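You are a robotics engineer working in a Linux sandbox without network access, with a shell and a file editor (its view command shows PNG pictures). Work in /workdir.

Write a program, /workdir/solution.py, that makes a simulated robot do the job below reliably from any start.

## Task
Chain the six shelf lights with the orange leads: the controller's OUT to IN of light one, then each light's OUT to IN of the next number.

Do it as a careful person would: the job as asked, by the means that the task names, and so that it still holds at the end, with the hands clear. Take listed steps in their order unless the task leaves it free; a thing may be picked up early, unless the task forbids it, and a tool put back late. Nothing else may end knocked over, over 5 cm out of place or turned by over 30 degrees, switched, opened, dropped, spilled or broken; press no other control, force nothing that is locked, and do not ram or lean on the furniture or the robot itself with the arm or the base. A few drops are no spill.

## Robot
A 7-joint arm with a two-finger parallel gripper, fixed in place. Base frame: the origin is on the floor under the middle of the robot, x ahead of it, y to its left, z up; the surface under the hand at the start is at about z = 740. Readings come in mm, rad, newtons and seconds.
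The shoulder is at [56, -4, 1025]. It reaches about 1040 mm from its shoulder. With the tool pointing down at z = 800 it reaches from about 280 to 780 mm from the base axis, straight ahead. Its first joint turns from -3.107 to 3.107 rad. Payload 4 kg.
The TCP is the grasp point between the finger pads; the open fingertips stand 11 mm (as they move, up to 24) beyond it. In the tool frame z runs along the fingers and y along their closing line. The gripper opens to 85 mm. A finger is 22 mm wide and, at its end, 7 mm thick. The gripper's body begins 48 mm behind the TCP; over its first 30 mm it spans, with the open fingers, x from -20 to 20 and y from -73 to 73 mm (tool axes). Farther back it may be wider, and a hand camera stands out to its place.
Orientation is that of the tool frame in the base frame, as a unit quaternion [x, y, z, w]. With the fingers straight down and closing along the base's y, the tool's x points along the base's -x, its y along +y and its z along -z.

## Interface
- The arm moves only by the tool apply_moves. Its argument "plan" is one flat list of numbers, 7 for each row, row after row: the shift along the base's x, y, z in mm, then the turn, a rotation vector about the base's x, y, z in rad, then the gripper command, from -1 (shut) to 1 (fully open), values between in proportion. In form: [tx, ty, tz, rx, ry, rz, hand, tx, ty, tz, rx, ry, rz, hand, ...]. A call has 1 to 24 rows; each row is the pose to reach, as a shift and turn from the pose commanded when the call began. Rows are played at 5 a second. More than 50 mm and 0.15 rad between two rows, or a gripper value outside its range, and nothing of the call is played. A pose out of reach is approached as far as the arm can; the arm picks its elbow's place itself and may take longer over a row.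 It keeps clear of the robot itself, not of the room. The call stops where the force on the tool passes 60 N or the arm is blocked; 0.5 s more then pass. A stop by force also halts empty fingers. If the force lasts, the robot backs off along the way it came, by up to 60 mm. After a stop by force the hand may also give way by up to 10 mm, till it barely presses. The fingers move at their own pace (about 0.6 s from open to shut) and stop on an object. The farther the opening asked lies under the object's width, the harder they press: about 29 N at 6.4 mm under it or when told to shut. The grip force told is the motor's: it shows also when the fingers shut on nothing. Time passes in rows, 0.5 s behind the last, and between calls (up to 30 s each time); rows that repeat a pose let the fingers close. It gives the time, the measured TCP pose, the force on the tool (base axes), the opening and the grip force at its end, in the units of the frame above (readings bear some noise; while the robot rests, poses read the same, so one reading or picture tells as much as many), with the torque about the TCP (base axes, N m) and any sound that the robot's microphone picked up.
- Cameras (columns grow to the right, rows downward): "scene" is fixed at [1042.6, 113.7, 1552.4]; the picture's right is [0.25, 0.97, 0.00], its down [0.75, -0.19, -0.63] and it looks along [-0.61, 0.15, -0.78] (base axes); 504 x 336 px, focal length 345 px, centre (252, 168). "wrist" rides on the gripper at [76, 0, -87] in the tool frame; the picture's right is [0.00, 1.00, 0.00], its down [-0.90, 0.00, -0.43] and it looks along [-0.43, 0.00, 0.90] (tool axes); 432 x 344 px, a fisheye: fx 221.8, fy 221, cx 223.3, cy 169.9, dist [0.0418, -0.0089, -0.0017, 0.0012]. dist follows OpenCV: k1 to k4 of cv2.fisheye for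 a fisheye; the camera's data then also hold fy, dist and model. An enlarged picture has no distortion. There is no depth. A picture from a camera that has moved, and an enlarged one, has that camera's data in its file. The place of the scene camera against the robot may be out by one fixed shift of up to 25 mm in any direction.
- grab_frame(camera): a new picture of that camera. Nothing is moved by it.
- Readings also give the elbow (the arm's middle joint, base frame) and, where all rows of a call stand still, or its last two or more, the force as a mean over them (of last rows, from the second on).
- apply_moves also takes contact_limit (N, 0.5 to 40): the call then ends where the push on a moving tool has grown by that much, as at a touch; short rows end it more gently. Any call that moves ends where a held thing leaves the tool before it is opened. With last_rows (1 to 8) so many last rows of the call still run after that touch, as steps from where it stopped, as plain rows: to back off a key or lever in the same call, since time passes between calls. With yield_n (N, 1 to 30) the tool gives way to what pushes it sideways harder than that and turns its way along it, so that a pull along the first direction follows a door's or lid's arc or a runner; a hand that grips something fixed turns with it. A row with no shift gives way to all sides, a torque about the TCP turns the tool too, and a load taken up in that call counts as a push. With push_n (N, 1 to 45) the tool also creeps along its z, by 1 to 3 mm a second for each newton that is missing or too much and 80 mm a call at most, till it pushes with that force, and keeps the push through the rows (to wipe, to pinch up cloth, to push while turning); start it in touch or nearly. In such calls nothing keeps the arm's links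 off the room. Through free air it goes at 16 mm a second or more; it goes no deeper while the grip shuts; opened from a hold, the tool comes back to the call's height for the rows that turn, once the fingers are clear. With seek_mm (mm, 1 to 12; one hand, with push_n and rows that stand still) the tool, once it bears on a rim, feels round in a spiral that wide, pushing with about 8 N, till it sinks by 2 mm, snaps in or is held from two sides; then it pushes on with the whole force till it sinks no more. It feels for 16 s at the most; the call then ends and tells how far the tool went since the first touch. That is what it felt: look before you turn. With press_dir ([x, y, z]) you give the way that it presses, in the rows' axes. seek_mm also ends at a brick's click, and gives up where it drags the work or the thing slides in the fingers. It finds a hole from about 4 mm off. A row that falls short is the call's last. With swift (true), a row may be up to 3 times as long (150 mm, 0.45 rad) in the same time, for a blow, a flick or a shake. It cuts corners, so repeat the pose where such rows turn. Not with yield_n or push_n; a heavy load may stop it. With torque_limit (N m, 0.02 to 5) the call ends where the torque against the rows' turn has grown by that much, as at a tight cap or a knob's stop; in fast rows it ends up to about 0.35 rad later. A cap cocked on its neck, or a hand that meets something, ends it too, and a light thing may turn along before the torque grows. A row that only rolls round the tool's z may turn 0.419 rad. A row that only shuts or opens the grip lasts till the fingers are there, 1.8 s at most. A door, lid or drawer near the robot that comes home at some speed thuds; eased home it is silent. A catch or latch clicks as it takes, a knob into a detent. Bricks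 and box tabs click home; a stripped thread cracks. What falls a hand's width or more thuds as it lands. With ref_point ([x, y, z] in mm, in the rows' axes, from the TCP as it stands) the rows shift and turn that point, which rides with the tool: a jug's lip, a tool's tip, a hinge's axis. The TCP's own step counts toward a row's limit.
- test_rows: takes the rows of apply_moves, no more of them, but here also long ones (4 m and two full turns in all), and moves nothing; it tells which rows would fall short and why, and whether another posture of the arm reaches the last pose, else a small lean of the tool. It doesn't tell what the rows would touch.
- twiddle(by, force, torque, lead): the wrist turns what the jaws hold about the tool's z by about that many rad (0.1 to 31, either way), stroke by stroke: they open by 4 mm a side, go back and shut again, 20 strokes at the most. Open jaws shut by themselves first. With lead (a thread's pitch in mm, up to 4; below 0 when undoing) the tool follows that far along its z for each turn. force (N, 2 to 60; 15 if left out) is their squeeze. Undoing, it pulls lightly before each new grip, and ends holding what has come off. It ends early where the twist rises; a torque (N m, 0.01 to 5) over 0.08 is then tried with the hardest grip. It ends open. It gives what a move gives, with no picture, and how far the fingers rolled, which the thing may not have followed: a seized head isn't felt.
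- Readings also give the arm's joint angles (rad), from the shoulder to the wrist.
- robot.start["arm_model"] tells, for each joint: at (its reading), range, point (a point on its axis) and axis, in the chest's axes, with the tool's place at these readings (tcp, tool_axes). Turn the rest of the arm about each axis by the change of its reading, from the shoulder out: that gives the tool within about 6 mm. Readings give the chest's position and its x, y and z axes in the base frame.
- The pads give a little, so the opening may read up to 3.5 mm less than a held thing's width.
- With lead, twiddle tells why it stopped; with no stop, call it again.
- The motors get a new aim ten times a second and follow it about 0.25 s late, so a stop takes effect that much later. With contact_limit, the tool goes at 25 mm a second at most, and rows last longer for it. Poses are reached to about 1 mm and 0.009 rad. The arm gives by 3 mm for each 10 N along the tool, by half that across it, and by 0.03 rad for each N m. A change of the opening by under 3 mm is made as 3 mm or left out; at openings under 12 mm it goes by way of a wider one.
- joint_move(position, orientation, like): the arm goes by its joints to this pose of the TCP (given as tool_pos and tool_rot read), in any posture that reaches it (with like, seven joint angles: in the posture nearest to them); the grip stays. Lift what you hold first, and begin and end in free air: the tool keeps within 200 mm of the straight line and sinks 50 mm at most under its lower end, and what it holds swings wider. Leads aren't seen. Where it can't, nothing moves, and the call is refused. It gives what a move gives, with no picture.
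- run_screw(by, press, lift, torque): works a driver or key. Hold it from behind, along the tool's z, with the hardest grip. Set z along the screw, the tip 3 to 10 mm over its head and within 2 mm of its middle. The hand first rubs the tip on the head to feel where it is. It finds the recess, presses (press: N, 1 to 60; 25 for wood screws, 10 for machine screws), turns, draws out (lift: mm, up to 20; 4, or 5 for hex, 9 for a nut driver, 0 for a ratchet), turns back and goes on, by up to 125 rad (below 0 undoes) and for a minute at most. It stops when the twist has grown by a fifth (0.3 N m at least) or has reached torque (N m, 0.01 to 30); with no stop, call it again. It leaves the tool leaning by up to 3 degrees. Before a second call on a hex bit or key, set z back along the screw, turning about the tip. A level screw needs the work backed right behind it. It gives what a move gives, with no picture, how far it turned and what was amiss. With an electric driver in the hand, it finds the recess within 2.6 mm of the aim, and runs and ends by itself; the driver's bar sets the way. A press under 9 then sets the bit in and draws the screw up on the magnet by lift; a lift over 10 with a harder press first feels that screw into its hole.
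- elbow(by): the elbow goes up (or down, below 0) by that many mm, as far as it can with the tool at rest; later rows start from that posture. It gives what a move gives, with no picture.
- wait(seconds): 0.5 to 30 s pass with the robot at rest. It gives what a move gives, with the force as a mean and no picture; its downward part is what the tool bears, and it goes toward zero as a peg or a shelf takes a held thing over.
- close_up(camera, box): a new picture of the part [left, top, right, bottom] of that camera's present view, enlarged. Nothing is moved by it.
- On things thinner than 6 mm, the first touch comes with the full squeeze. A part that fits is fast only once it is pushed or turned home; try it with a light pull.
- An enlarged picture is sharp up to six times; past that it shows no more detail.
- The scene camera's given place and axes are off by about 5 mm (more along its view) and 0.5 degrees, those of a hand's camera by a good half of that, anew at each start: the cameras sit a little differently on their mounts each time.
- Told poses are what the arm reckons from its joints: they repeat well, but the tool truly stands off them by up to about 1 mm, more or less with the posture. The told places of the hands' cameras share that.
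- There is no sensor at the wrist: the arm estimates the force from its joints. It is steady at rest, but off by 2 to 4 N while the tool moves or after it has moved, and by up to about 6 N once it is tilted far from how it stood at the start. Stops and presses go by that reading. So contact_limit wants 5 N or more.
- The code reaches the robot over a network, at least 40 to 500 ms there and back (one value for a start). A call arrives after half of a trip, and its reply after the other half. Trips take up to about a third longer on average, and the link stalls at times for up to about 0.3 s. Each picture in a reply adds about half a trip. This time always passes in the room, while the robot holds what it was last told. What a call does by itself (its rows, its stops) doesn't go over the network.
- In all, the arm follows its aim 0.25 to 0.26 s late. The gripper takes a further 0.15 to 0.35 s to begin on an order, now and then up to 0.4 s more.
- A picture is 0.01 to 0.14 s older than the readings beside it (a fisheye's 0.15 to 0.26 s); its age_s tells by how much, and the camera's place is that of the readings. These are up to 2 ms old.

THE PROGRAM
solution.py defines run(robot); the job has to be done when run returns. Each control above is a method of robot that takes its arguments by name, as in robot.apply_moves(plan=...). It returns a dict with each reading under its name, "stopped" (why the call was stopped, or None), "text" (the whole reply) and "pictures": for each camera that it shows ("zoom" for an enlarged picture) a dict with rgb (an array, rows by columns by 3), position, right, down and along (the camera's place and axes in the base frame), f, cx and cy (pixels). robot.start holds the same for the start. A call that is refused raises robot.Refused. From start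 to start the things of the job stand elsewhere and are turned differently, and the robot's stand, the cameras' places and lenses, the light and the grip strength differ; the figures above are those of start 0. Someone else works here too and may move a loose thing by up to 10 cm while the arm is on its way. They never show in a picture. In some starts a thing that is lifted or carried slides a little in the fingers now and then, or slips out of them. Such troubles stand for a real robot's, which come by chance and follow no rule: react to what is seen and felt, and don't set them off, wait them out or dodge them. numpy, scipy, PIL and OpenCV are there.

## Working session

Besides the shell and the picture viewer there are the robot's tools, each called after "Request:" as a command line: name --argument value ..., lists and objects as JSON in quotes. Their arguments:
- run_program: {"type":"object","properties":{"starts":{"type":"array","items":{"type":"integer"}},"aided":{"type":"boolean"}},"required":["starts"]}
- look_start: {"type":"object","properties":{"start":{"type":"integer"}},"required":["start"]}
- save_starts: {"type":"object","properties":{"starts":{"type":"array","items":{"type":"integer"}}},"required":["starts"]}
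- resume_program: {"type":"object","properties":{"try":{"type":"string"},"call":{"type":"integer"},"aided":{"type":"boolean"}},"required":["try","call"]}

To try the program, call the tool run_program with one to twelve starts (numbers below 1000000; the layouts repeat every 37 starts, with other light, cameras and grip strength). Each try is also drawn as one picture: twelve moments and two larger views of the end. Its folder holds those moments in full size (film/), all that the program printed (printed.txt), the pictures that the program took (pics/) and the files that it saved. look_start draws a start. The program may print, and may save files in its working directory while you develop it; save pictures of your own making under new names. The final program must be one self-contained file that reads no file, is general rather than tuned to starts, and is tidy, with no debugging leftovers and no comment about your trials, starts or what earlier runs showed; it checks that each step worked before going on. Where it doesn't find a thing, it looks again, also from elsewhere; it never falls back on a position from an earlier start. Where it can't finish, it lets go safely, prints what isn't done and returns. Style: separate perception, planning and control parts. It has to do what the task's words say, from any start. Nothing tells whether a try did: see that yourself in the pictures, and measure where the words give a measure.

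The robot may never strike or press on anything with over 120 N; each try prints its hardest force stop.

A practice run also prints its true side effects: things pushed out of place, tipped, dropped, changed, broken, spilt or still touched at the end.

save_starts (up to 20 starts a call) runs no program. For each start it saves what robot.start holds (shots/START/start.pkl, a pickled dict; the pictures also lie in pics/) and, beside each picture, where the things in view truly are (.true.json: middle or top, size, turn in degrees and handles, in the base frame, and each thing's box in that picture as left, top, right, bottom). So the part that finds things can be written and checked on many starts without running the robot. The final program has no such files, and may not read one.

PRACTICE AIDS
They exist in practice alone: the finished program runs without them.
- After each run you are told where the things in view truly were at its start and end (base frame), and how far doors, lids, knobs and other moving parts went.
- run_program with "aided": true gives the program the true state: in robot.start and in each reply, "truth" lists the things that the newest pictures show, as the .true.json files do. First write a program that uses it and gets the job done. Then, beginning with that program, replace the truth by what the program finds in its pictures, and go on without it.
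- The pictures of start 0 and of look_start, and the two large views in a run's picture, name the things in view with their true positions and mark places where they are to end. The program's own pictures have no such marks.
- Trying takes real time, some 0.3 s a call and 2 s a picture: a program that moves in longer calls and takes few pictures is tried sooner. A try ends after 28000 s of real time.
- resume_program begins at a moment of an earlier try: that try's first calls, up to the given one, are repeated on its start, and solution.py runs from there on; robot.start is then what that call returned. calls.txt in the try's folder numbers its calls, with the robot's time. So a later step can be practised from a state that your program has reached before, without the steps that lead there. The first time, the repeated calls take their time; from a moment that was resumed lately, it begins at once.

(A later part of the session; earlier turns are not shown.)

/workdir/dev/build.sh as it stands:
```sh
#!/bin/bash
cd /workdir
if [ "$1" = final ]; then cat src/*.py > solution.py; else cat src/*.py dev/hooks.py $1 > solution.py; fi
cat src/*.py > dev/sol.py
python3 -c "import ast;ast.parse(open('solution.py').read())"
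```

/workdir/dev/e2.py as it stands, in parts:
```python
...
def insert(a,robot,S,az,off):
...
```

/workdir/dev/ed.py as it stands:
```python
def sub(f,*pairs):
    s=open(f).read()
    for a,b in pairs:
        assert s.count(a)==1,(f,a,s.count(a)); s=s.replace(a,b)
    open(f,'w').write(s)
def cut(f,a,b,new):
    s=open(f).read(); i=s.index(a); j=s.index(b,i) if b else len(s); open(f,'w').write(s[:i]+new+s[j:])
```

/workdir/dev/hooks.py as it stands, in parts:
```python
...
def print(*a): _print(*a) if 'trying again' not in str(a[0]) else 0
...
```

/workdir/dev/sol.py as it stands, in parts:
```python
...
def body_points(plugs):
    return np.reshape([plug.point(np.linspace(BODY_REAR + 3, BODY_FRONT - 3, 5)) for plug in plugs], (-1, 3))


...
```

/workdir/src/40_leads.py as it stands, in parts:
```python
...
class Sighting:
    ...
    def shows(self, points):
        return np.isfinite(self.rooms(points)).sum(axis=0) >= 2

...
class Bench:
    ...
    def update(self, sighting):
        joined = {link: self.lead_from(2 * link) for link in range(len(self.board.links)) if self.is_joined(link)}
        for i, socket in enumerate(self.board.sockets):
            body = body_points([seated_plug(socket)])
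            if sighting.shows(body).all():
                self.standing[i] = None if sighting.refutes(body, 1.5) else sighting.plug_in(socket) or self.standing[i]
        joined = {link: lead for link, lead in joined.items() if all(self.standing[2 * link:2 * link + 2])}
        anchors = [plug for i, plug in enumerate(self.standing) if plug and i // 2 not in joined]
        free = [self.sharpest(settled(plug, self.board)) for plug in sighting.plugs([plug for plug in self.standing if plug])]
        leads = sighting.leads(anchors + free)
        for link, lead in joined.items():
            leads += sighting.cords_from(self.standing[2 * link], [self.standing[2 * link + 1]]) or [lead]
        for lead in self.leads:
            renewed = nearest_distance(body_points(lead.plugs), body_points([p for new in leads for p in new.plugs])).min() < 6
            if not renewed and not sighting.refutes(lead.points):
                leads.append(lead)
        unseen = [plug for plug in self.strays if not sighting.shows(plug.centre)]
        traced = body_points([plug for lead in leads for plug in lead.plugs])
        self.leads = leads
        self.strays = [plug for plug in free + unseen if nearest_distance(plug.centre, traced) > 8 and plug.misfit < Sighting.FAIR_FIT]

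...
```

```bash
cd /workdir && python3 - <<'E'
import sys; sys.path.insert(0,'dev')
from ed import *
sub('src/40_leads.py',("if not sighting.shows(plug.centre)]","if not sighting.shows(body_points([plug])).all()]"))
E
dev/build.sh; for s in 3 10; do echo == $s; cut -c1-260 runs/013_start$s/log.txt | head -60; done; for s in 0 7 8; do echo == $s; cut -c1-260 runs/013_start$s/log.txt | head -20; tail -3 runs/013_start$s/trace.txt | head -1| cut -c1-100; done
```

```text
== 3
[49] look 1 3 ............ (94,-111,6)-(373,-177,6):1 (52,-86,6)-(341,-88,6):1 (-1,-138,6)-(287,-143,6):1 strays []
[64] look 2 3 ............ (413,-13,6)-(492,264,6):1 (446,121,6)-(515,-157,6):1 (94,-111,6)-(373,-177,6):1 (52,-86,6)-(341,-88,6):1 (-1,-138,6)-(287,-143,6):1 strays []
[78] look 3 3 ............ (-108,134,6)-(-126,-155,6):1 (413,-13,6)-(492,264,6):1 (446,121,6)-(515,-157,6):1 (94,-111,6)-(373,-177,6):1 (52,-86,6)-(341,-88,6):1 (-1,-138,6)-(287,-143,6):1 strays []
[78] plan cost 5.83 grip [-108  134    6] pitch 0 c 0.55 slant 30 az -2 roll 0 -> 1 az -82 top 1013 spot ([-176, -25], 123)
[90]  aim 4 [-2.4 -1.4 -0. ] err [-2.6 -1.6  2.2] tilt 90/90
[113]  held 5 [-6.3  0.  22.9] 30 est [-6.3  0.  22.9] 30 true (array([-5.7,  0.2, 26.9]), 0) gap 11.9
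[119]    apply_moves {'contact_limit': 24} [511.7, 479.3, 809.0] F [2.0, -2.3, 1.4] gap 11.9 ['heard: snap', "stopped in row 17
[140] look 6 4 .x.......... 1-(-184,-39,6):6 (413,-13,6)-(492,264,6):1 (446,121,6)-(515,-157,6):1 (94,-111,6)-(373,-177,6):1 (52,-86,6)-(341,-88,6):1 (-1,-138,6)-(287,-143,6):1 strays []
[140] plan cost 7.67 grip [-184  -39    6] pitch 0 c 1.17 slant 50 az 142 roll 0 -> 0 az 109 top 965 spot None
[154]  aim 7 [ 1.7  0.3 -0. ] err [2.3 0.5 2.2] tilt 90/89
[171]  held 8 [-2.4 -0.  25.5] 50 est [-2.4 -0.  25.5] 50 true (array([-0.9, -0.4, 28.6]), 0) gap 11.9
[177]    apply_moves {'contact_limit': 24} [537.8, 551.6, 805.8] F [-0.9, -2.5, 6.0] gap 11.9 ['heard: snap', "stopped in row 20
[198] look 9 4 xx.......... 0-1:11 (413,-13,6)-(492,264,6):1 (446,121,6)-(515,-157,6):1 (94,-111,6)-(373,-177,6):1 (52,-86,6)-(341,-88,6):1 (-1,-138,6)-(287,-143,6):1 strays []
[198] plan cost 4.41 grip [ 52 -86   6] pitch 0 c 0.48 slant 35 az 89 roll 0 -> 2 az -101 top 1013 spot ([-81, -54], 133)
[211]  aim 10 [ 1.7 -2.  -0. ] err [ 2.3 -1.7  2.2] tilt 90/90
[237]  held 11 [-5.1 -0.  24.1] 35 est [-5.1 -0.  24.1] 35 true (array([-5.2,  0.4, 28. ]), 1) gap 11.9
[243]    apply_moves {'contact_limit': 24} [560.9, 425.0, 808.5] F [2.7, -2.3, 4.2] gap 11.9 ['heard: snap', "stopped in row 18
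[264] look 12 4 xxx......... 2-(-56,-73,6):7 0-1:11 (413,-13,6)-(492,264,6):1 (446,121,6)-(515,-157,6):1 (94,-111,6)-(373,-177,6):1 (-1,-138,6)-(287,-143,6):1 strays []
[264] plan cost 2.0 grip [-56 -73   6] pitch 0 c 0.48 slant -90 az -9 roll 0 -> None az -93 top 849 spot ([-87, -14], 93)
[274]  aim 13 [ 0.2  0.5 -0. ] err [0.7 0.5 1.2] tilt 90/90
[310] look 14 4 xxx......... 2-(-107,-17,10):9 0-1:11 (413,-13,6)-(492,264,6):1 (446,121,6)-(515,-157,6):1 (94,-111,6)-(373,-177,6):1 (-1,-138,6)-(287,-143,6):1 strays []
[310] plan cost 0.26 grip [-107  -17   10] pitch 28 c 0.08 slant 35 az 108 roll 0 -> 3 az 134 top 961 spot None
[322]  aim 15 [ 1.1 -0.7 -0. ] err [ 1.  -0.9  0.5] tilt 62/62
[339]  held 16 [ 1.4 -0.  20.1] 35 est [ 1.4 -0.  20.1] 35 true (array([ 3.7, -0.2, 20.9]), 1) gap 11.9
[345]    apply_moves {'contact_limit': 24} [425.8, 424.1, 807.7] F [1.1, -1.8, 2.3] gap 11.9 ['heard: snap', "stopped in row 17
[366] look 17 4 xxxx........ 2-3:14 0-1:11 (413,-13,6)-(492,264,6):1 (446,121,6)-(515,-157,6):1 (94,-111,6)-(373,-177,6):1 (-1,-138,6)-(287,-143,6):1 strays []
[366] plan cost 6.45 grip [  -1 -138    6] pitch 0 c 0.55 slant 30 az 82 roll 0 -> 4 az -53 top 1013 spot ([-104, -115], 123)
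[379]  aim 18 [ 2.2 -2.5 -0. ] err [ 2.5 -2.6  2.2] tilt 90/90
[403]  held 19 [-5.6 -0.  23.1] 30 est [-5.6 -0.  23.1] 30 true (array([-5.8,  0. , 28.5]), 1) gap 11.9
[409]    apply_moves {'contact_limit': 24} [506.5, 372.4, 808.8] F [3.5, -2.1, 2.9] gap 11.9 ['heard: snap', "stopped in row 17
[429] look 20 4 xxxxx....... 4-(-101,-154,6):6 0-1:11 2-3:14 (413,-13,6)-(492,264,6):1 (446,121,6)-(515,-157,6):1 strays [(88, -106, 6)]
[429] plan cost 3.27 grip [-101 -154    6] pitch 0 c 0.48 slant 40 az 129 roll 0 -> None az 87 top 855 spot ([-87, -104], 93)
[444]  aim 21 [ 1.9 -0.1 -0. ] err [ 3.1 -0.   1.2] tilt 90/87
== 10
[48] look 1 3 ............ (6,-145,6)-(294,-146,6):1 (389,-188,6)-(107,-133,6):1 (288,-114,6)-(0,-105,6):2 strays []
[61] look 2 3 ............ (443,179,6)-(422,-108,6):1 (487,-158,6)-(421,118,5):2 (6,-145,6)-(294,-146,6):1 (389,-188,6)-(107,-133,6):1 (288,-114,6)-(0,-105,6):2 strays []
[72] look 3 3 ............ (-146,-144,6)-(-74,136,6):2 (443,179,6)-(422,-108,6):1 (487,-158,6)-(421,118,5):2 (6,-145,6)-(294,-146,6):1 (389,-188,6)-(107,-133,6):1 (288,-114,6)-(0,-105,6):2 strays []
[72] plan cost 3.6 grip [-74 136   6] pitch 0 c 0.48 slant 35 az -13 roll 0 -> 0 az -84 top 1012 spot ([-150, 32], 131)
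[84]  aim 4 [-1.9  0.6 -0. ] err [-1.3  0.   1. ] tilt 90/90
[104]  held 5 [-5.   0.  23.9] 35 est [-5.   0.  23.9] 35 true (array([-3.9,  0.7, 26.3]), 0) gap 12.0
[110]    apply_moves {'contact_limit': 24} [502.5, 476.3, 806.7] F [-0.8, 0.0, 2.0] gap 12.0 ['heard: snap', "stopped in row 19
[126] look 6 4 x........... 0-(-146,23,6):5 (443,179,6)-(422,-108,6):1 (487,-158,6)-(421,118,5):2 (6,-145,6)-(294,-146,6):1 (389,-188,6)-(107,-133,6):1 (288,-114,6)-(0,-105,6):2 strays []
[126] plan cost 1.68 grip [-146   23    6] pitch 0 c 0.48 slant -90 az -18 roll 0 -> None az -85 top 850 spot ([-135, 45], 101)
[134]  aim 7 [-0.3  0.6 -0. ] err [1.3 0.6 1. ] tilt 90/89
[164] look 8 4 x........... 0-(-148,33,8):7 (443,179,6)-(422,-108,6):1 (487,-158,6)-(421,118,5):2 (6,-145,6)-(294,-146,6):1 (389,-188,6)-(107,-133,6):1 (288,-114,6)-(0,-105,6):2 strays []
[164] plan cost 0.78 grip [-148   33    8] pitch 14 c 0.19 slant 35 az 140 roll 0 -> 1 az 145 top 962 spot None
[175]  aim 9 [ 0.2  0.3 -0. ] err [ 1.2  0.4 -0.4] tilt 76/75
[190]  held 10 [-2.4  0.  22.9] 35 est [-2.4  0.  22.9] 35 true (array([-0.5, -0.7, 23.6]), 1) gap 12.0
[196]    apply_moves {'contact_limit': 24} [414.3, 428.7, 806.9] F [-1.0, 2.7, -0.7] gap 12.0 ['heard: snap', "stopped in row 16
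[214] look 11 4 xx.......... 1-0:12 (443,179,6)-(422,-108,6):1 (487,-158,6)-(421,118,5):2 (6,-145,6)-(294,-146,6):1 (389,-188,6)-(107,-133,6):1 (288,-114,6)-(0,-105,6):2 strays []
[214] plan cost 2.93 grip [   0 -105    6] pitch 0 c 0.48 slant 35 az 88 roll 0 -> 2 az -67 top 1012 spot ([-86, -48], 131)
[225]  aim 12 [ 0.5 -0.3 -0. ] err [ 1.7 -1.5  1. ] tilt 90/90
[248]  held 13 [-5.1  0.  24.2] 35 est [-5.1  0.  24.2] 35 true (array([-5. ,  0.8, 27. ]), 1) gap 12.0
[254]    apply_moves {'contact_limit': 24} [500.9, 378.7, 807.7] F [-0.7, -0.1, 1.6] gap 12.0 ['heard: snap', "stopped in row 17
[270] look 14 4 xxx......... (-77,-83,6)-2:6 0-1:12 (443,179,6)-(422,-108,6):1 (487,-158,6)-(421,118,5):2 (6,-145,6)-(294,-146,6):1 (389,-188,6)-(107,-133,6):1 strays []
[270] plan cost 1.35 grip [-77 -83   6] pitch 0 c 1.13 slant 50 az 155 roll 0 -> 3 az 133 top 964 spot None
[282]  aim 15 [-0.1  0.1 -0. ] err [ 1.  -0.1 -0. ] tilt 90/83
[298]  held 16 [-1.7  0.  25.9] 50 est [-1.7  0.  25.9] 50 true (array([-0.4, -1.2, 25.7]), 7) gap 12.0
[303]    apply_moves {'contact_limit': 24} [346.9, 364.1, 811.6] F [-1.7, -0.7, -0.4] gap 12.0 ["stopped in row 10
[307]    apply_moves {'contact_limit': 38} [349.7, 364.2, 800.0] F [-1.5, -0.6, -0.5] gap 12.0 ['heard: snap', "stopped in row 19
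[325] look 17 4 xxxx........ 2-3:7 0-1:12 (443,179,6)-(422,-108,6):1 (487,-158,6)-(421,118,5):2 (6,-145,6)-(294,-146,6):1 (389,-188,6)-(107,-133,6):1 strays []
[325] plan cost 6.75 grip [ 294 -146    6] pitch 0 c 0.55 slant 30 az -90 roll 0 -> 4 az 100 top 1012 spot ([256, -101], -119)
[337]  aim 18 [-1.3  1.4 -0. ] err [-1.4  1.4  1. ] tilt 90/90
[361]  held 19 [-5.8 -0.  23.2] 30 est [-5.8 -0.  23.2] 30 true (array([-5.7, -1.2, 26.1]), 0) gap 12.0
[366]    apply_moves {'contact_limit': 24} [409.2, 325.7, 808.2] F [-1.2, 0.6, 0.6] gap 12.0 ['heard: snap', "stopped in row 14
[385] look 20 4 xxxxx....... (251,-129,6)-4:7 0-1:12 2-3:7 (443,179,6)-(422,-108,6):1 (487,-158,6)-(421,118,5):2 strays [(105, -149, 6)]
[385] plan cost 2.31 grip [ 251 -129    6] pitch 0 c 1.08 slant 50 az -150 roll 0 -> 5 az -103 top 964 spot None
[395]    test: would fall short: row 1, 2, 3, 4 (row 1: joint 1, 7 at its end (1 is at the shoulder); short by 101.0 mm and 0.192 rad; another posture of the arm reaches the last pose)
[402]    joint_move {} [480.3, 136.1, 975.7] F [-0.3, -0.1, 1.5] gap 42.8 None
[404]  aim 21 [-0.1 -0.3 -0. ] err [ 0.5  0.3 -0. ] tilt 90/84
[420]  held 22 [-1.1 -0.  25.9] 50 est [-1.1 -0.  25.9] 50 true (array([ 0.1,  0.2, 26.7]), 6) gap 12.0
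[426]    apply_moves {'contact_limit': 24} [593.2, 281.6, 805.7] F [-1.1, 2.5, 0.1] gap 12.0 ['heard: snap', "stopped in row 17
== 0
[41] look 1 3 ............ (-68,150,6)-(-62,-137,6):1 strays [(0, -150, 6), (10, -116, 6), (19, -79, 6)]
== 7
[44] look 1 3 ............ (368,-139,6)-(413,146,6):1 (350,263,6)-(460,-4,6):2 strays [(301, -92, 6)]
== 8
[14]    test: would fall short: row 1 (row 1: joint 1 at its end (1 is at the shoulder); short by 28.0 mm and 0.105 rad; another posture of the arm reaches the last pose)
[22]    joint_move {} [587.9, 348.8, 1022.1] F [0.5, 0.2, 0.7] gap 85.2 None
[65] look 1 3 ............ (393,-74,6)-(406,213,6):1 strays [(353, -119, 6), (365, -181, 6), (288, -152, 6), (515, -52, 9)]
```

Request:
run_program --starts '[0,1,2,3,7,8,9,11]' --aided true

```text
start 0: the program ran to its end; ended at 907 s after 580 calls; force stops 0; side effects: none; picture: runs/014_start0/film.png
truly, at the start (base frame, mm): orange lead middle [291.0, 507.0, 744.0]; orange plug middle [199.0, 395.0, 746.0], turned -39.0 degrees; orange plug middle [383.0, 618.0, 746.0], turned -39.0 degrees; orange lead middle [331.0, 235.0, 744.0]; orange plug middle [424.0, 124.0, 746.0], turned 40.0 degrees; orange plug middle [238.0, 346.0, 746.0], turned 40.0 degrees; orange lead middle [367.0, 261.0, 744.0]; orange plug middle [467.0, 157.0, 746.0], turned 44.0 degrees; orange plug middle [267.0, 366.0, 746.0], turned 44.0 degrees; orange lead middle [397.0, 282.0, 744.0]; orange plug middle [496.0, 176.0, 746.0], turned 43.0 degrees; orange plug middle [298.0, 388.0, 746.0], turned 43.0 degrees; orange lead middle [658.0, 202.0, 744.0]; orange plug middle [553.0, 103.0, 746.0], turned -47.0 degrees; orange plug middle [763.0, 302.0, 746.0], turned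 -47.0 degrees; orange lead middle [780.0, 233.0, 744.0]
truly, at the end (base frame, mm): orange lead middle [432.0, 425.0, 828.0]; orange plug middle [435.0, 374.0, 789.0], turned 75.0 degrees; orange plug middle [494.0, 442.0, 788.0], turned -126.0 degrees; orange lead middle [470.0, 431.0, 811.0]; orange plug middle [548.0, 395.0, 788.0], turned 22.0 degrees; orange plug middle [391.0, 412.0, 788.0], turned -125.0 degrees; orange lead middle [400.0, 576.0, 843.0]; orange plug middle [454.0, 583.0, 789.0], turned 14.0 degrees; orange plug middle [395.0, 527.0, 788.0], turned -106.0 degrees; orange lead middle [398.0, 457.0, 859.0]; orange plug middle [451.0, 480.0, 789.0], turned 59.0 degrees; orange plug middle [336.0, 459.0, 788.0], turned 30.0 degrees; orange lead middle [514.0, 260.0, 817.0]; orange plug middle [589.0, 242.0, 788.0], turned 44.0 degrees; orange plug middle [490.0, 327.0, 788.0], turned -5.0 degrees; orange lead middle [544.0, 319.0, 855.0]
real 1211 sim 899.7 [] []

start 1: the program ran to its end; ended at 968 s after 643 calls; force stops 0; side effects: none; picture: runs/014_start1/film.png
truly, at the start (base frame, mm): orange lead middle [327.0, 523.0, 744.0]; orange plug middle [219.0, 427.0, 746.0], turned -48.0 degrees; orange plug middle [434.0, 620.0, 746.0], turned -48.0 degrees; orange lead middle [410.0, 227.0, 744.0]; orange plug middle [514.0, 127.0, 746.0], turned 46.0 degrees; orange plug middle [307.0, 328.0, 746.0], turned 46.0 degrees; orange lead middle [441.0, 255.0, 744.0]; orange plug middle [549.0, 159.0, 746.0], turned 48.0 degrees; orange plug middle [333.0, 351.0, 746.0], turned 48.0 degrees; orange lead middle [462.0, 297.0, 744.0]; orange plug middle [565.0, 195.0, 746.0], turned 45.0 degrees; orange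 plug middle [360.0, 399.0, 746.0], turned 45.0 degrees; orange lead middle [765.0, 251.0, 744.0]; orange plug middle [658.0, 153.0, 746.0], turned -47.0 degrees; orange plug middle [872.0, 349.0, 746.0], turned -47.0 degrees; orange lead middle [725.0, 185.0, 744.0]
truly, at the end (base frame, mm): orange lead middle [527.0, 549.0, 836.0]; orange plug middle [525.0, 579.0, 788.0], turned -112.0 degrees; orange plug middle [462.0, 528.0, 788.0], turned -136.0 degrees; orange lead middle [531.0, 390.0, 806.0]; orange plug middle [449.0, 413.0, 788.0], turned -151.0 degrees; orange plug middle [605.0, 385.0, 788.0], turned -151.0 degrees; orange lead middle [454.0, 504.0, 839.0]; orange plug middle [398.0, 464.0, 788.0], turned -83.0 degrees; orange plug middle [514.0, 477.0, 789.0], turned -129.0 degrees; orange lead middle [650.0, 307.0, 830.0]; orange plug middle [646.0, 344.0, 788.0], turned -84.0 degrees; orange plug middle [583.0, 281.0, 788.0], turned 178.0 degrees; orange lead middle [497.0, 433.0, 828.0]; orange plug middle [554.0, 436.0, 788.0], turned 37.0 degrees; orange plug middle [491.0, 372.0, 788.0], turned -121.0 degrees; orange lead middle [579.0, 255.0, 852.0]
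real 1229 sim 959.5 [] ['680:fingers do not get r', '731:fingers do not get r']

start 2: the program ran to its end; ended at 1029 s after 643 calls; force stops 0; side effects: none; picture: runs/014_start2/film.png
truly, at the start (base frame, mm): orange lead middle [308.0, 550.0, 744.0]; orange plug middle [203.0, 450.0, 746.0], turned -47.0 degrees; orange plug middle [414.0, 648.0, 746.0], turned -47.0 degrees; orange lead middle [427.0, 231.0, 744.0]; orange plug middle [521.0, 121.0, 746.0], turned 41.0 degrees; orange plug middle [333.0, 341.0, 746.0], turned 41.0 degrees; orange lead middle [361.0, 329.0, 744.0]; orange plug middle [457.0, 221.0, 746.0], turned 42.0 degrees; orange plug middle [265.0, 437.0, 746.0], turned 42.0 degrees; orange lead middle [406.0, 336.0, 744.0]; orange plug middle [503.0, 229.0, 746.0], turned 42.0 degrees; orange plug middle [309.0, 444.0, 746.0], turned 42.0 degrees; orange lead middle [679.0, 231.0, 744.0]; orange plug middle [575.0, 130.0, 746.0], turned -46.0 degrees; orange plug middle [782.0, 332.0, 746.0], turned -46.0 degrees; orange lead middle [784.0, 232.0, 744.0]
truly, at the end (base frame, mm): orange lead middle [492.0, 590.0, 832.0]; orange plug middle [489.0, 614.0, 789.0], turned -108.0 degrees; orange plug middle [428.0, 563.0, 788.0], turned -131.0 degrees; orange lead middle [494.0, 462.0, 811.0]; orange plug middle [415.0, 448.0, 788.0], turned 57.0 degrees; orange plug middle [570.0, 420.0, 788.0], turned -157.0 degrees; orange lead middle [457.0, 462.0, 831.0]; orange plug middle [519.0, 471.0, 788.0], turned 57.0 degrees; orange plug middle [455.0, 407.0, 789.0], turned -105.0 degrees; orange lead middle [414.0, 539.0, 825.0]; orange plug middle [363.0, 499.0, 788.0], turned -78.0 degrees; orange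 plug middle [478.0, 512.0, 788.0], turned -136.0 degrees; orange lead middle [565.0, 313.0, 858.0]; orange plug middle [598.0, 264.0, 788.0], turned 44.0 degrees; orange plug middle [506.0, 357.0, 788.0], turned 57.0 degrees; orange lead middle [589.0, 330.0, 860.0]
real 1301 sim 1020.5 [] []

start 3: the program ran to its end; ended at 965 s after 537 calls; force stops 0; side effects: none; picture: runs/014_start3/film.png
truly, at the start (base frame, mm): orange lead middle [343.0, 497.0, 744.0]; orange plug middle [238.0, 397.0, 746.0], turned -47.0 degrees; orange plug middle [449.0, 596.0, 746.0], turned -47.0 degrees; orange lead middle [497.0, 154.0, 744.0]; orange plug middle [585.0, 39.0, 746.0], turned 39.0 degrees; orange plug middle [428.0, 280.0, 746.0], turned 22.0 degrees; orange lead middle [441.0, 221.0, 744.0]; orange plug middle [547.0, 122.0, 746.0], turned 45.0 degrees; orange plug middle [340.0, 324.0, 746.0], turned 39.0 degrees; orange lead middle [519.0, 225.0, 744.0]; orange plug middle [623.0, 125.0, 746.0], turned 46.0 degrees; orange plug middle [414.0, 325.0, 746.0], turned 46.0 degrees; orange lead middle [851.0, 202.0, 744.0]; orange plug middle [725.0, 130.0, 746.0], turned -60.0 degrees; orange plug middle [975.0, 277.0, 746.0], turned -58.0 degrees; orange lead middle [772.0, 81.0, 744.0]
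truly, at the end (base frame, mm): orange lead middle [560.0, 516.0, 836.0]; orange plug middle [558.0, 543.0, 788.0], turned -114.0 degrees; orange plug middle [497.0, 489.0, 788.0], turned -128.0 degrees; orange lead middle [665.0, 282.0, 818.0]; orange plug middle [687.0, 311.0, 789.0], turned -148.0 degrees; orange plug middle [625.0, 245.0, 788.0], turned -162.0 degrees; orange lead middle [585.0, 366.0, 851.0]; orange plug middle [592.0, 400.0, 788.0], turned -149.0 degrees; orange plug middle [530.0, 334.0, 789.0], turned -152.0 degrees; orange lead middle [488.0, 465.0, 826.0]; orange plug middle [435.0, 424.0, 788.0], turned -88.0 degrees; orange plug middle [550.0, 440.0, 788.0], turned -145.0 degrees; orange lead middle [662.0, 250.0, 835.0]; orange plug middle [583.0, 286.0, 789.0], turned -97.0 degrees; orange plug middle [677.0, 196.0, 789.0], turned 72.0 degrees; orange lead middle [569.0, 356.0, 840.0]
real 1177 sim 957.1 [] []

start 7: the program ran to its end; ended at 1371 s after 889 calls; force stops 0; side effects: none; picture: runs/014_start7/film.png
truly, at the start (base frame, mm): orange lead middle [282.0, 573.0, 744.0]; orange plug middle [195.0, 458.0, 746.0], turned -37.0 degrees; orange plug middle [370.0, 688.0, 746.0], turned -37.0 degrees; orange lead middle [350.0, 287.0, 744.0]; orange plug middle [444.0, 177.0, 746.0], turned 40.0 degrees; orange plug middle [257.0, 398.0, 746.0], turned 40.0 degrees; orange lead middle [363.0, 335.0, 744.0]; orange plug middle [466.0, 233.0, 746.0], turned 45.0 degrees; orange plug middle [261.0, 438.0, 746.0], turned 45.0 degrees; orange lead middle [392.0, 366.0, 744.0]; orange plug middle [501.0, 271.0, 746.0], turned 49.0 degrees; orange plug middle [284.0, 462.0, 746.0], turned 49.0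 degrees; orange lead middle [629.0, 281.0, 745.0]; orange plug middle [515.0, 191.0, 746.0], turned -50.0 degrees; orange plug middle [746.0, 365.0, 748.0], turned -55.0 degrees; orange lead middle [728.0, 358.0, 744.0]
truly, at the end (base frame, mm): orange lead middle [457.0, 659.0, 808.0]; orange plug middle [470.0, 664.0, 788.0], turned -92.0 degrees; orange plug middle [409.0, 611.0, 788.0], turned -141.0 degrees; orange lead middle [444.0, 510.0, 836.0]; orange plug middle [503.0, 521.0, 788.0], turned 32.0 degrees; orange plug middle [440.0, 456.0, 788.0], turned -100.0 degrees; orange lead middle [478.0, 506.0, 825.0]; orange plug middle [555.0, 471.0, 788.0], turned 14.0 degrees; orange plug middle [398.0, 497.0, 788.0], turned -107.0 degrees; orange lead middle [392.0, 571.0, 853.0]; orange plug middle [461.0, 562.0, 788.0], turned 102.0 degrees; orange plug middle [347.0, 546.0, 788.0], turned -102.0 degrees; orange lead middle [563.0, 424.0, 851.0]; orange plug middle [596.0, 431.0, 788.0], turned 33.0 degrees; orange plug middle [534.0, 366.0, 788.0], turned 92.0 degrees; orange lead middle [553.0, 387.0, 841.0]
real 1681 sim 1362.6 [] ['204:fingers did not clos']

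start 8: the program ran to its end; ended at 1853 s after 1014 calls; force stops 0; side effects: none; picture: runs/014_start8/film.png
truly, at the start (base frame, mm): orange lead middle [362.0, 486.0, 744.0]; orange plug middle [264.0, 379.0, 746.0], turned -43.0 degrees; orange plug middle [460.0, 592.0, 746.0], turned -43.0 degrees; orange lead middle [492.0, 166.0, 744.0]; orange plug middle [586.0, 56.0, 746.0], turned 40.0 degrees; orange plug middle [399.0, 276.0, 746.0], turned 40.0 degrees; orange lead middle [442.0, 228.0, 744.0]; orange plug middle [548.0, 130.0, 746.0], turned 47.0 degrees; orange plug middle [337.0, 327.0, 746.0], turned 46.0 degrees; orange lead middle [518.0, 214.0, 744.0]; orange plug middle [619.0, 111.0, 746.0], turned 45.0 degrees; orange plug middle [416.0, 317.0, 746.0], turned 45.0 degrees; orange lead middle [779.0, 220.0, 744.0]; orange plug middle [678.0, 117.0, 746.0], turned -44.0 degrees; orange plug middle [880.0, 324.0, 746.0], turned -44.0 degrees; orange lead middle [870.0, 167.0, 744.0]
truly, at the end (base frame, mm): orange lead middle [548.0, 533.0, 803.0]; orange plug middle [551.0, 557.0, 788.0], turned -87.0 degrees; orange plug middle [492.0, 502.0, 788.0], turned -139.0 degrees; orange lead middle [593.0, 362.0, 829.0]; orange plug middle [590.0, 416.0, 788.0], turned -124.0 degrees; orange plug middle [530.0, 348.0, 788.0], turned 161.0 degrees; orange lead middle [661.0, 272.0, 832.0]; orange plug middle [584.0, 301.0, 788.0], turned -144.0 degrees; orange plug middle [682.0, 215.0, 788.0], turned -168.0 degrees; orange lead middle [486.0, 480.0, 823.0]; orange plug middle [433.0, 435.0, 789.0], turned -85.0 degrees; orange plug middle [547.0, 455.0, 789.0], turned -144.0 degrees; orange lead middle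 [578.0, 404.0, 818.0]; orange plug middle [644.0, 369.0, 789.0], turned 13.0 degrees; orange plug middle [487.0, 387.0, 788.0], turned 26.0 degrees; orange lead middle [679.0, 268.0, 830.0]
real 2029 sim 1844.0 [] ["370:plug's way is blocke", "420:plug's way is blocke", "469:plug's way is blocke", "518:plug's way is blocke", "572:plug's way is blocke", "622:plug's way is blocke"]

start 9: the program ran to its end; ended at 995 s after 605 calls; force stops 0; side effects: none; picture: runs/014_start9/film.png
truly, at the start (base frame, mm): orange lead middle [349.0, 493.0, 744.0]; orange plug middle [242.0, 395.0, 746.0], turned -48.0 degrees; orange plug middle [457.0, 590.0, 746.0], turned -48.0 degrees; orange lead middle [484.0, 143.0, 744.0]; orange plug middle [592.0, 47.0, 746.0], turned 48.0 degrees; orange plug middle [376.0, 239.0, 746.0], turned 48.0 degrees; orange lead middle [474.0, 213.0, 744.0]; orange plug middle [578.0, 113.0, 746.0], turned 46.0 degrees; orange plug middle [370.0, 314.0, 746.0], turned 46.0 degrees; orange lead middle [495.0, 255.0, 744.0]; orange plug middle [597.0, 152.0, 746.0], turned 45.0 degrees; orange plug middle [392.0, 357.0, 746.0], turned 45.0 degrees; orange lead middle [811.0, 190.0, 744.0]; orange plug middle [692.0, 109.0, 746.0], turned -55.0 degrees; orange plug middle [930.0, 273.0, 746.0], turned -53.0 degrees; orange lead middle [778.0, 130.0, 744.0]
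truly, at the end (base frame, mm): orange lead middle [573.0, 519.0, 835.0]; orange plug middle [572.0, 546.0, 789.0], turned -105.0 degrees; orange plug middle [507.0, 497.0, 788.0], turned -140.0 degrees; orange lead middle [592.0, 347.0, 834.0]; orange plug middle [528.0, 340.0, 788.0], turned -7.0 degrees; orange plug middle [595.0, 401.0, 788.0], turned 43.0 degrees; orange lead middle [566.0, 364.0, 817.0]; orange plug middle [489.0, 384.0, 788.0], turned -167.0 degrees; orange plug middle [643.0, 348.0, 788.0], turned -154.0 degrees; orange lead middle [498.0, 476.0, 830.0]; orange plug middle [440.0, 437.0, 788.0], turned -87.0 degrees; orange plug middle [556.0, 444.0, 788.0], turned -145.0 degrees; orange lead middle [642.0, 244.0, 851.0]; orange plug middle [664.0, 191.0, 788.0], turned 24.0 degrees; orange plug middle [577.0, 288.0, 788.0], turned 35.0 degrees; orange lead middle [668.0, 265.0, 858.0]
real 1236 sim 987.8 [] []

start 11: the program ran to its end; ended at 1273 s after 816 calls; force stops 0; side effects: none; picture: runs/014_start11/film.png
truly, at the start (base frame, mm): orange lead middle [402.0, 510.0, 744.0]; orange plug middle [317.0, 393.0, 746.0], turned -36.0 degrees; orange plug middle [488.0, 627.0, 746.0], turned -36.0 degrees; orange lead middle [503.0, 211.0, 744.0]; orange plug middle [599.0, 102.0, 746.0], turned 41.0 degrees; orange plug middle [408.0, 320.0, 746.0], turned 41.0 degrees; orange lead middle [505.0, 264.0, 744.0]; orange plug middle [607.0, 162.0, 746.0], turned 45.0 degrees; orange plug middle [403.0, 367.0, 746.0], turned 45.0 degrees; orange lead middle [530.0, 290.0, 744.0]; orange plug middle [633.0, 188.0, 746.0], turned 45.0 degrees; orange plug middle [428.0, 392.0, 746.0], turned 45.0 degrees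; orange lead middle [869.0, 226.0, 743.0]; orange plug middle [741.0, 157.0, 746.0], turned -60.0 degrees; orange plug middle [992.0, 301.0, 746.0], turned -54.0 degrees; orange lead middle [764.0, 158.0, 746.0]
truly, at the end (base frame, mm): orange lead middle [589.0, 434.0, 827.0]; orange plug middle [662.0, 388.0, 788.0], turned -8.0 degrees; orange plug middle [507.0, 417.0, 788.0], turned -121.0 degrees; orange lead middle [523.0, 478.0, 859.0]; orange plug middle [572.0, 480.0, 789.0], turned 26.0 degrees; orange plug middle [456.0, 469.0, 788.0], turned 34.0 degrees; orange lead middle [582.0, 562.0, 816.0]; orange plug middle [583.0, 582.0, 789.0], turned -105.0 degrees; orange plug middle [521.0, 531.0, 788.0], turned -152.0 degrees; orange lead middle [636.0, 262.0, 856.0]; orange plug middle [598.0, 325.0, 788.0], turned -120.0 degrees; orange plug middle [689.0, 232.0, 788.0], turned -76.0 degrees; orange lead middle [699.0, 304.0, 816.0]; orange plug middle [639.0, 283.0, 788.0], turned 19.0 degrees; orange plug middle [703.0, 346.0, 788.0], turned 82.0 degrees; orange lead middle [551.0, 423.0, 846.0]
real 1561 sim 1265.7 [] ['589:fingers do not get r', '641:fingers do not get r']
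```

```bash
cd /workdir
mkdir -p bak && cp -r src bak/v014 && python3 - <<'E'
import cv2,numpy as np
ims=[cv2.imread(f'runs/014_start{s}/end.png') for s in (0,1,2,3,7,8,9,11)]
print([i.shape for i in ims])
ims=[cv2.resize(i,(480,400)) for i in ims]
cv2.imwrite('v/m.png',np.vstack([np.hstack(ims[:4]),np.hstack(ims[4:])]))
E
grep -v "^\[[0-9]*\]  aim" runs/014_start8/log.txt | sed -e 's/apply_moves//' | cut -c1-200 | sed -n 14,75p
```

```text
[(336, 504, 3), (336, 504, 3), (336, 504, 3), (336, 504, 3), (336, 504, 3), (336, 504, 3), (336, 504, 3), (336, 504, 3)]
[281] look 11 4 .x.......... (-144,-42,6)-1:7 (489,234,6)-(516,-52,6):1 (1,-146,6)-(288,-152,6):1 (353,-119,6)-(67,-102,6):1 (81,-144,6)-(365,-182,6):1 (393,-74,6)-(406,214,6):2 strays []
[281] plan cost 9.11 grip [-144  -42    6] pitch 0 c 1.93 slant 50 az 145 roll 0 -> 0 az 108 top 965 spot None
[314]  held 13 [-0.8  0.  25.3] 50 est [-0.8  0.  25.3] 50 true (array([ 1.4,  0.1, 24.3]), 6) gap 12.1
[321]     {'contact_limit': 24} [536.1, 566.0, 809.5] F [-1.0, -2.0, 2.9] gap 12.1 ["stopped in row 16
[326]     {'contact_limit': 38} [536.6, 566.1, 806.8] F [-2.2, -2.3, 2.7] gap 12.1 ["stopped in row 21
[348] look 14 4 xx.......... 1-0:11 (489,234,6)-(516,-52,6):1 (1,-146,6)-(288,-152,6):1 (353,-119,6)-(67,-102,6):1 (81,-144,6)-(365,-182,6):1 (393,-74,6)-(406,214,6):2 strays []
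[348] plan cost 0.26 grip [  6 170  53] pitch 86 c 0.26 slant 35 az 123 roll 1 -> 0 az 123 top 828 spot None
[370] FAIL the plug's way is blocked
[376]    test: would fall short: row 1, 2, 3, 4, 5, 6 (row 1: joint 4 at its end (1 is at the shoulder); short by 4.0 mm and 0.105 rad; another posture of the arm reaches the last pose)
[382]    joint_move {} [537.8, 490.7, 1022.2] F [0.3, 2.1, -1.0] gap 20.7 None
[398] look 16 5 xx.......... 0-1:12 (489,234,6)-(516,-52,6):1 (1,-146,6)-(288,-152,6):1 (353,-119,6)-(67,-102,6):1 (81,-144,6)-(365,-182,6):1 (393,-74,6)-(406,214,6):2 strays []
[398] plan cost 1.21 grip [  7 168  53] pitch 85 c 1.21 slant 15 az -142 roll -5 -> 0 az -142 top 828 spot None
[420] FAIL the plug's way is blocked
[426]    test: would fall short: row 2, 3, 4 (row 2: joint 4 at its end (1 is at the shoulder); short by 25.0 mm and 0.401 rad; another posture of the arm reaches the last pose)
[432]    joint_move {} [379.3, 492.5, 1012.8] F [-1.1, -1.3, -1.3] gap 20.7 None
[448] look 18 5 xx.......... (489,234,6)-(516,-52,6):1 (1,-146,6)-(288,-152,6):1 (353,-119,6)-(67,-102,6):1 (81,-144,6)-(365,-182,6):1 (393,-74,6)-(406,214,6):2 strays []
[448] plan cost 1.15 grip [  6 167  53] pitch 89 c 1.15 slant 15 az 128 roll -1 -> 0 az 128 top 828 spot None
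[469] FAIL the plug's way is blocked
[475]    test: would fall short: row 2, 3, 4 (row 2: joint 4 at its end (1 is at the shoulder); short by 20.0 mm and 0.314 rad; another posture of the arm reaches the last pose)
[481]    joint_move {} [520.3, 383.0, 1013.7] F [-0.1, 0.2, -0.9] gap 20.7 None
[496] look 20 5 xx.......... (489,234,6)-(516,-52,6):1 (1,-146,6)-(288,-152,6):1 (353,-119,6)-(67,-102,6):1 (81,-144,6)-(365,-182,6):1 (393,-74,6)-(406,214,6):2 strays []
[496] plan cost 0.22 grip [  6 168  53] pitch 88 c 0.22 slant 42 az 132 roll -1 -> 0 az 132 top 827 spot None
[518] FAIL the plug's way is blocked
[525]    test: would fall short: row 3, 4 (row 3: joint 4 at its end (1 is at the shoulder); short by 4.0 mm and 0.157 rad; another posture of the arm reaches the last pose)
[532]    joint_move {} [476.3, 540.0, 1021.7] F [-0.1, 0.2, -1.3] gap 20.7 None
[548] look 22 5 xx.......... (489,234,6)-(516,-52,6):1 (1,-146,6)-(288,-152,6):1 (353,-119,6)-(67,-102,6):1 (81,-144,6)-(365,-182,6):1 (393,-74,6)-(406,214,6):2 strays []
[548] plan cost 1.15 grip [  6 168  53] pitch 89 c 1.15 slant 15 az 132 roll 0 -> 0 az 132 top 828 spot None
[548]    test: would fall short: row 2, 3, 4, 5, 6, 7 (row 2: joint 4 at its end (1 is at the shoulder); short by 9.0 mm and 0.262 rad; another posture of the arm reaches the last pose)
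[558]    joint_move {} [520.4, 534.7, 976.1] F [-1.1, -2.4, -0.7] gap 85.2 None
[572] FAIL the plug's way is blocked
[598] look 24 5 xx.......... (489,234,6)-(516,-52,6):1 (1,-146,6)-(288,-152,6):1 (353,-119,6)-(67,-102,6):1 (81,-144,6)-(365,-182,6):1 (393,-74,6)-(406,214,6):2 strays []
[598] plan cost 0.09 grip [  6 168  54] pitch 88 c 0.09 slant 35 az -133 roll -1 -> 0 az -133 top 828 spot None
[598]    test: would fall short: row 3, 4, 5, 6, 7 (row 3: joint 4, 6 at its end (1 is at the shoulder); short by 16.0 mm and 0.244 rad; another posture of the arm reaches the last pose)
[608]    joint_move {} [554.3, 529.8, 974.9] F [-0.4, -0.3, 0.5] gap 85.2 None
[622] FAIL the plug's way is blocked
[649] look 26 5 xx.......... (489,234,6)-(516,-52,6):1 (1,-146,6)-(288,-152,6):1 (353,-119,6)-(67,-102,6):1 (81,-144,6)-(365,-182,6):1 (393,-74,6)-(406,214,6):2 strays []
[649] plan cost 0.09 grip [  6 168  54] pitch 88 c 0.09 slant 35 az -135 roll -1 -> 0 az -135 top 828 spot None
[671]  held 28 [ 0.8  0.  19.4] 35 est [ 0.8  0.  19.4] 35 true (array([ 0.9, -1.6, 20.1]), 2) gap 12.1
[677]     {'contact_limit': 24} [556.5, 546.8, 816.5] F [-1.5, -0.5, 2.9] gap 12.1 ["stopped in row 12
[683]     {'push_n': 18, 'seek_mm': 8} [551.7, 544.9, 810.4] F [0.3, 1.8, 0.8] gap 12.1 ['the tool went since the first touch: [-3.5, -2.7, -6.0]', 'stopped in row 3: it sank and bears again, or is he
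[688]     {'contact_limit': 38} [551.8, 546.0, 806.2] F [-0.7, 0.3, 1.7] gap 12.1 ['heard: snap', "stopped in row 20
[694]    test: would fall short: row 2, 3, 4, 5 (row 2: joint 4 at its end (1 is at the shoulder); short by 6.0 mm and 0.122 rad; another posture of the arm reaches the last pose)
[700]    joint_move {} [409.4, 510.0, 982.2] F [-0.8, -1.8, -2.2] gap 20.7 None
[712] look 29 4 xx.......... (489,234,6)-(516,-52,6):1 (1,-146,6)-(288,-152,6):1 (353,-119,6)-(67,-102,6):1 (81,-144,6)-(365,-182,6):1 (393,-74,6)-(406,214,6):2 strays []
[730] look 30 5 xx.......... (489,234,6)-(516,-52,6):1 (1,-146,6)-(288,-152,6):1 (353,-119,6)-(67,-102,6):1 (81,-144,6)-(365,-182,6):1 (393,-74,6)-(406,214,6):2 strays []
[748] look 31 5 xx.......... (489,234,6)-(516,-52,6):1 (1,-146,6)-(288,-152,6):1 (353,-119,6)-(67,-102,6):1 (81,-144,6)-(365,-182,6):1 (393,-74,6)-(406,214,6):2 strays []
[766] look 32 5 xx.......... (489,234,6)-(516,-52,6):1 (1,-146,6)-(288,-152,6):1 (353,-119,6)-(67,-102,6):1 (81,-144,6)-(365,-182,6):1 (393,-74,6)-(406,214,6):2 strays []
[766] plan cost 4.75 grip [  67 -102    6] pitch 0 c 0.48 slant 35 az 87 roll 0 -> 2 az -101 top 1011 spot ([-84, -50], 132)
[805]  held 34 [-4.8  0.  24.2] 35 est [-4.8  0.  24.2] 35 true (array([-4.3, -0. , 25.3]), 0) gap 12.1
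[811]     {'contact_limit': 24} [559.6, 441.0, 815.3] F [-0.4, 0.3, 3.9] gap 12.1 ["stopped in row 14
[817]     {'push_n': 18, 'seek_mm': 8} [558.5, 439.8, 810.4] F [0.5, -0.1, 0.9] gap 12.1 ['the tool went since the first touch: [-1.4, -1.3, -5.4]', 'stopped in row 3: it sank and bears again, or is h
[822]     {'contact_limit': 38} [558.5, 439.8, 805.8] F [-0.9, -0.9, 4.4] gap 12.1 ['heard: snap', "stopped in row 19
[844] look 35 4 xxx......... 2-(-55,-70,6):7 0-1:0 (489,234,6)-(516,-52,6):1 (1,-146,6)-(288,-152,6):1 (81,-144,6)-(365,-182,6):1 (393,-74,6)-(406,214,6):2 strays []
[844] plan cost 2.01 grip [-55 -70   6] pitch 0 c 0.48 slant -90 az -8 roll 0 -> None az -48 top 849 spot ([-80, -47], 132)
[890] look 37 4 xxx......... 2-(-83,-48,10):8 0-1:0 (489,234,6)-(516,-52,6):1 (1,-146,6)-(288,-152,6):1 (81,-144,6)-(365,-182,6):1 (393,-74,6)-(406,214,6):2 strays []
[890] plan cost 0.54 grip [-83 -48  10] pitch 19 c 0.19 slant 35 az 143 roll 0 -> 3 az 133 top 962 spot None
[921]  held 39 [-2.4  0.  22.6] 35 est [-2.4  0.  22.6] 35 true (array([-1.4,  0.1, 24.2]), 1) gap 12.1
[927]     {'contact_limit': 24} [418.5, 435.0, 816.0] F [-6.0, -3.8, 2.2] gap 12.1 ["stopped in row 11
[932]     {'push_n': 18, 'seek_mm': 8} [414.1, 432.7, 809.8] F [-0.9, -0.2, 0.9] gap 12.1 ['the tool went since the first touch: [-4.8, -2.7, -5.6]', 'stopped in row 3: it sank and bears again, or is 
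[937]     {'contact_limit': 38} [415.0, 433.3, 804.8] F [-0.7, -2.4, 2.2] gap 12.1 ['heard: snap', "stopped in row 18
[960] look 40 4 xxxx........ 3-2:15 0-1:0 (489,234,6)-(516,-52,6):1 (1,-146,6)-(288,-152,6):1 (81,-144,6)-(365,-182,6):1 (393,-74,6)-(406,214,6):2 strays []
[960] plan cost 6.25 grip [406 214   6] pitch 0 c 0.48 slant 35 az 0 roll 0 -> 4 az 66 top 1011 spot ([257, -99], -118)
```

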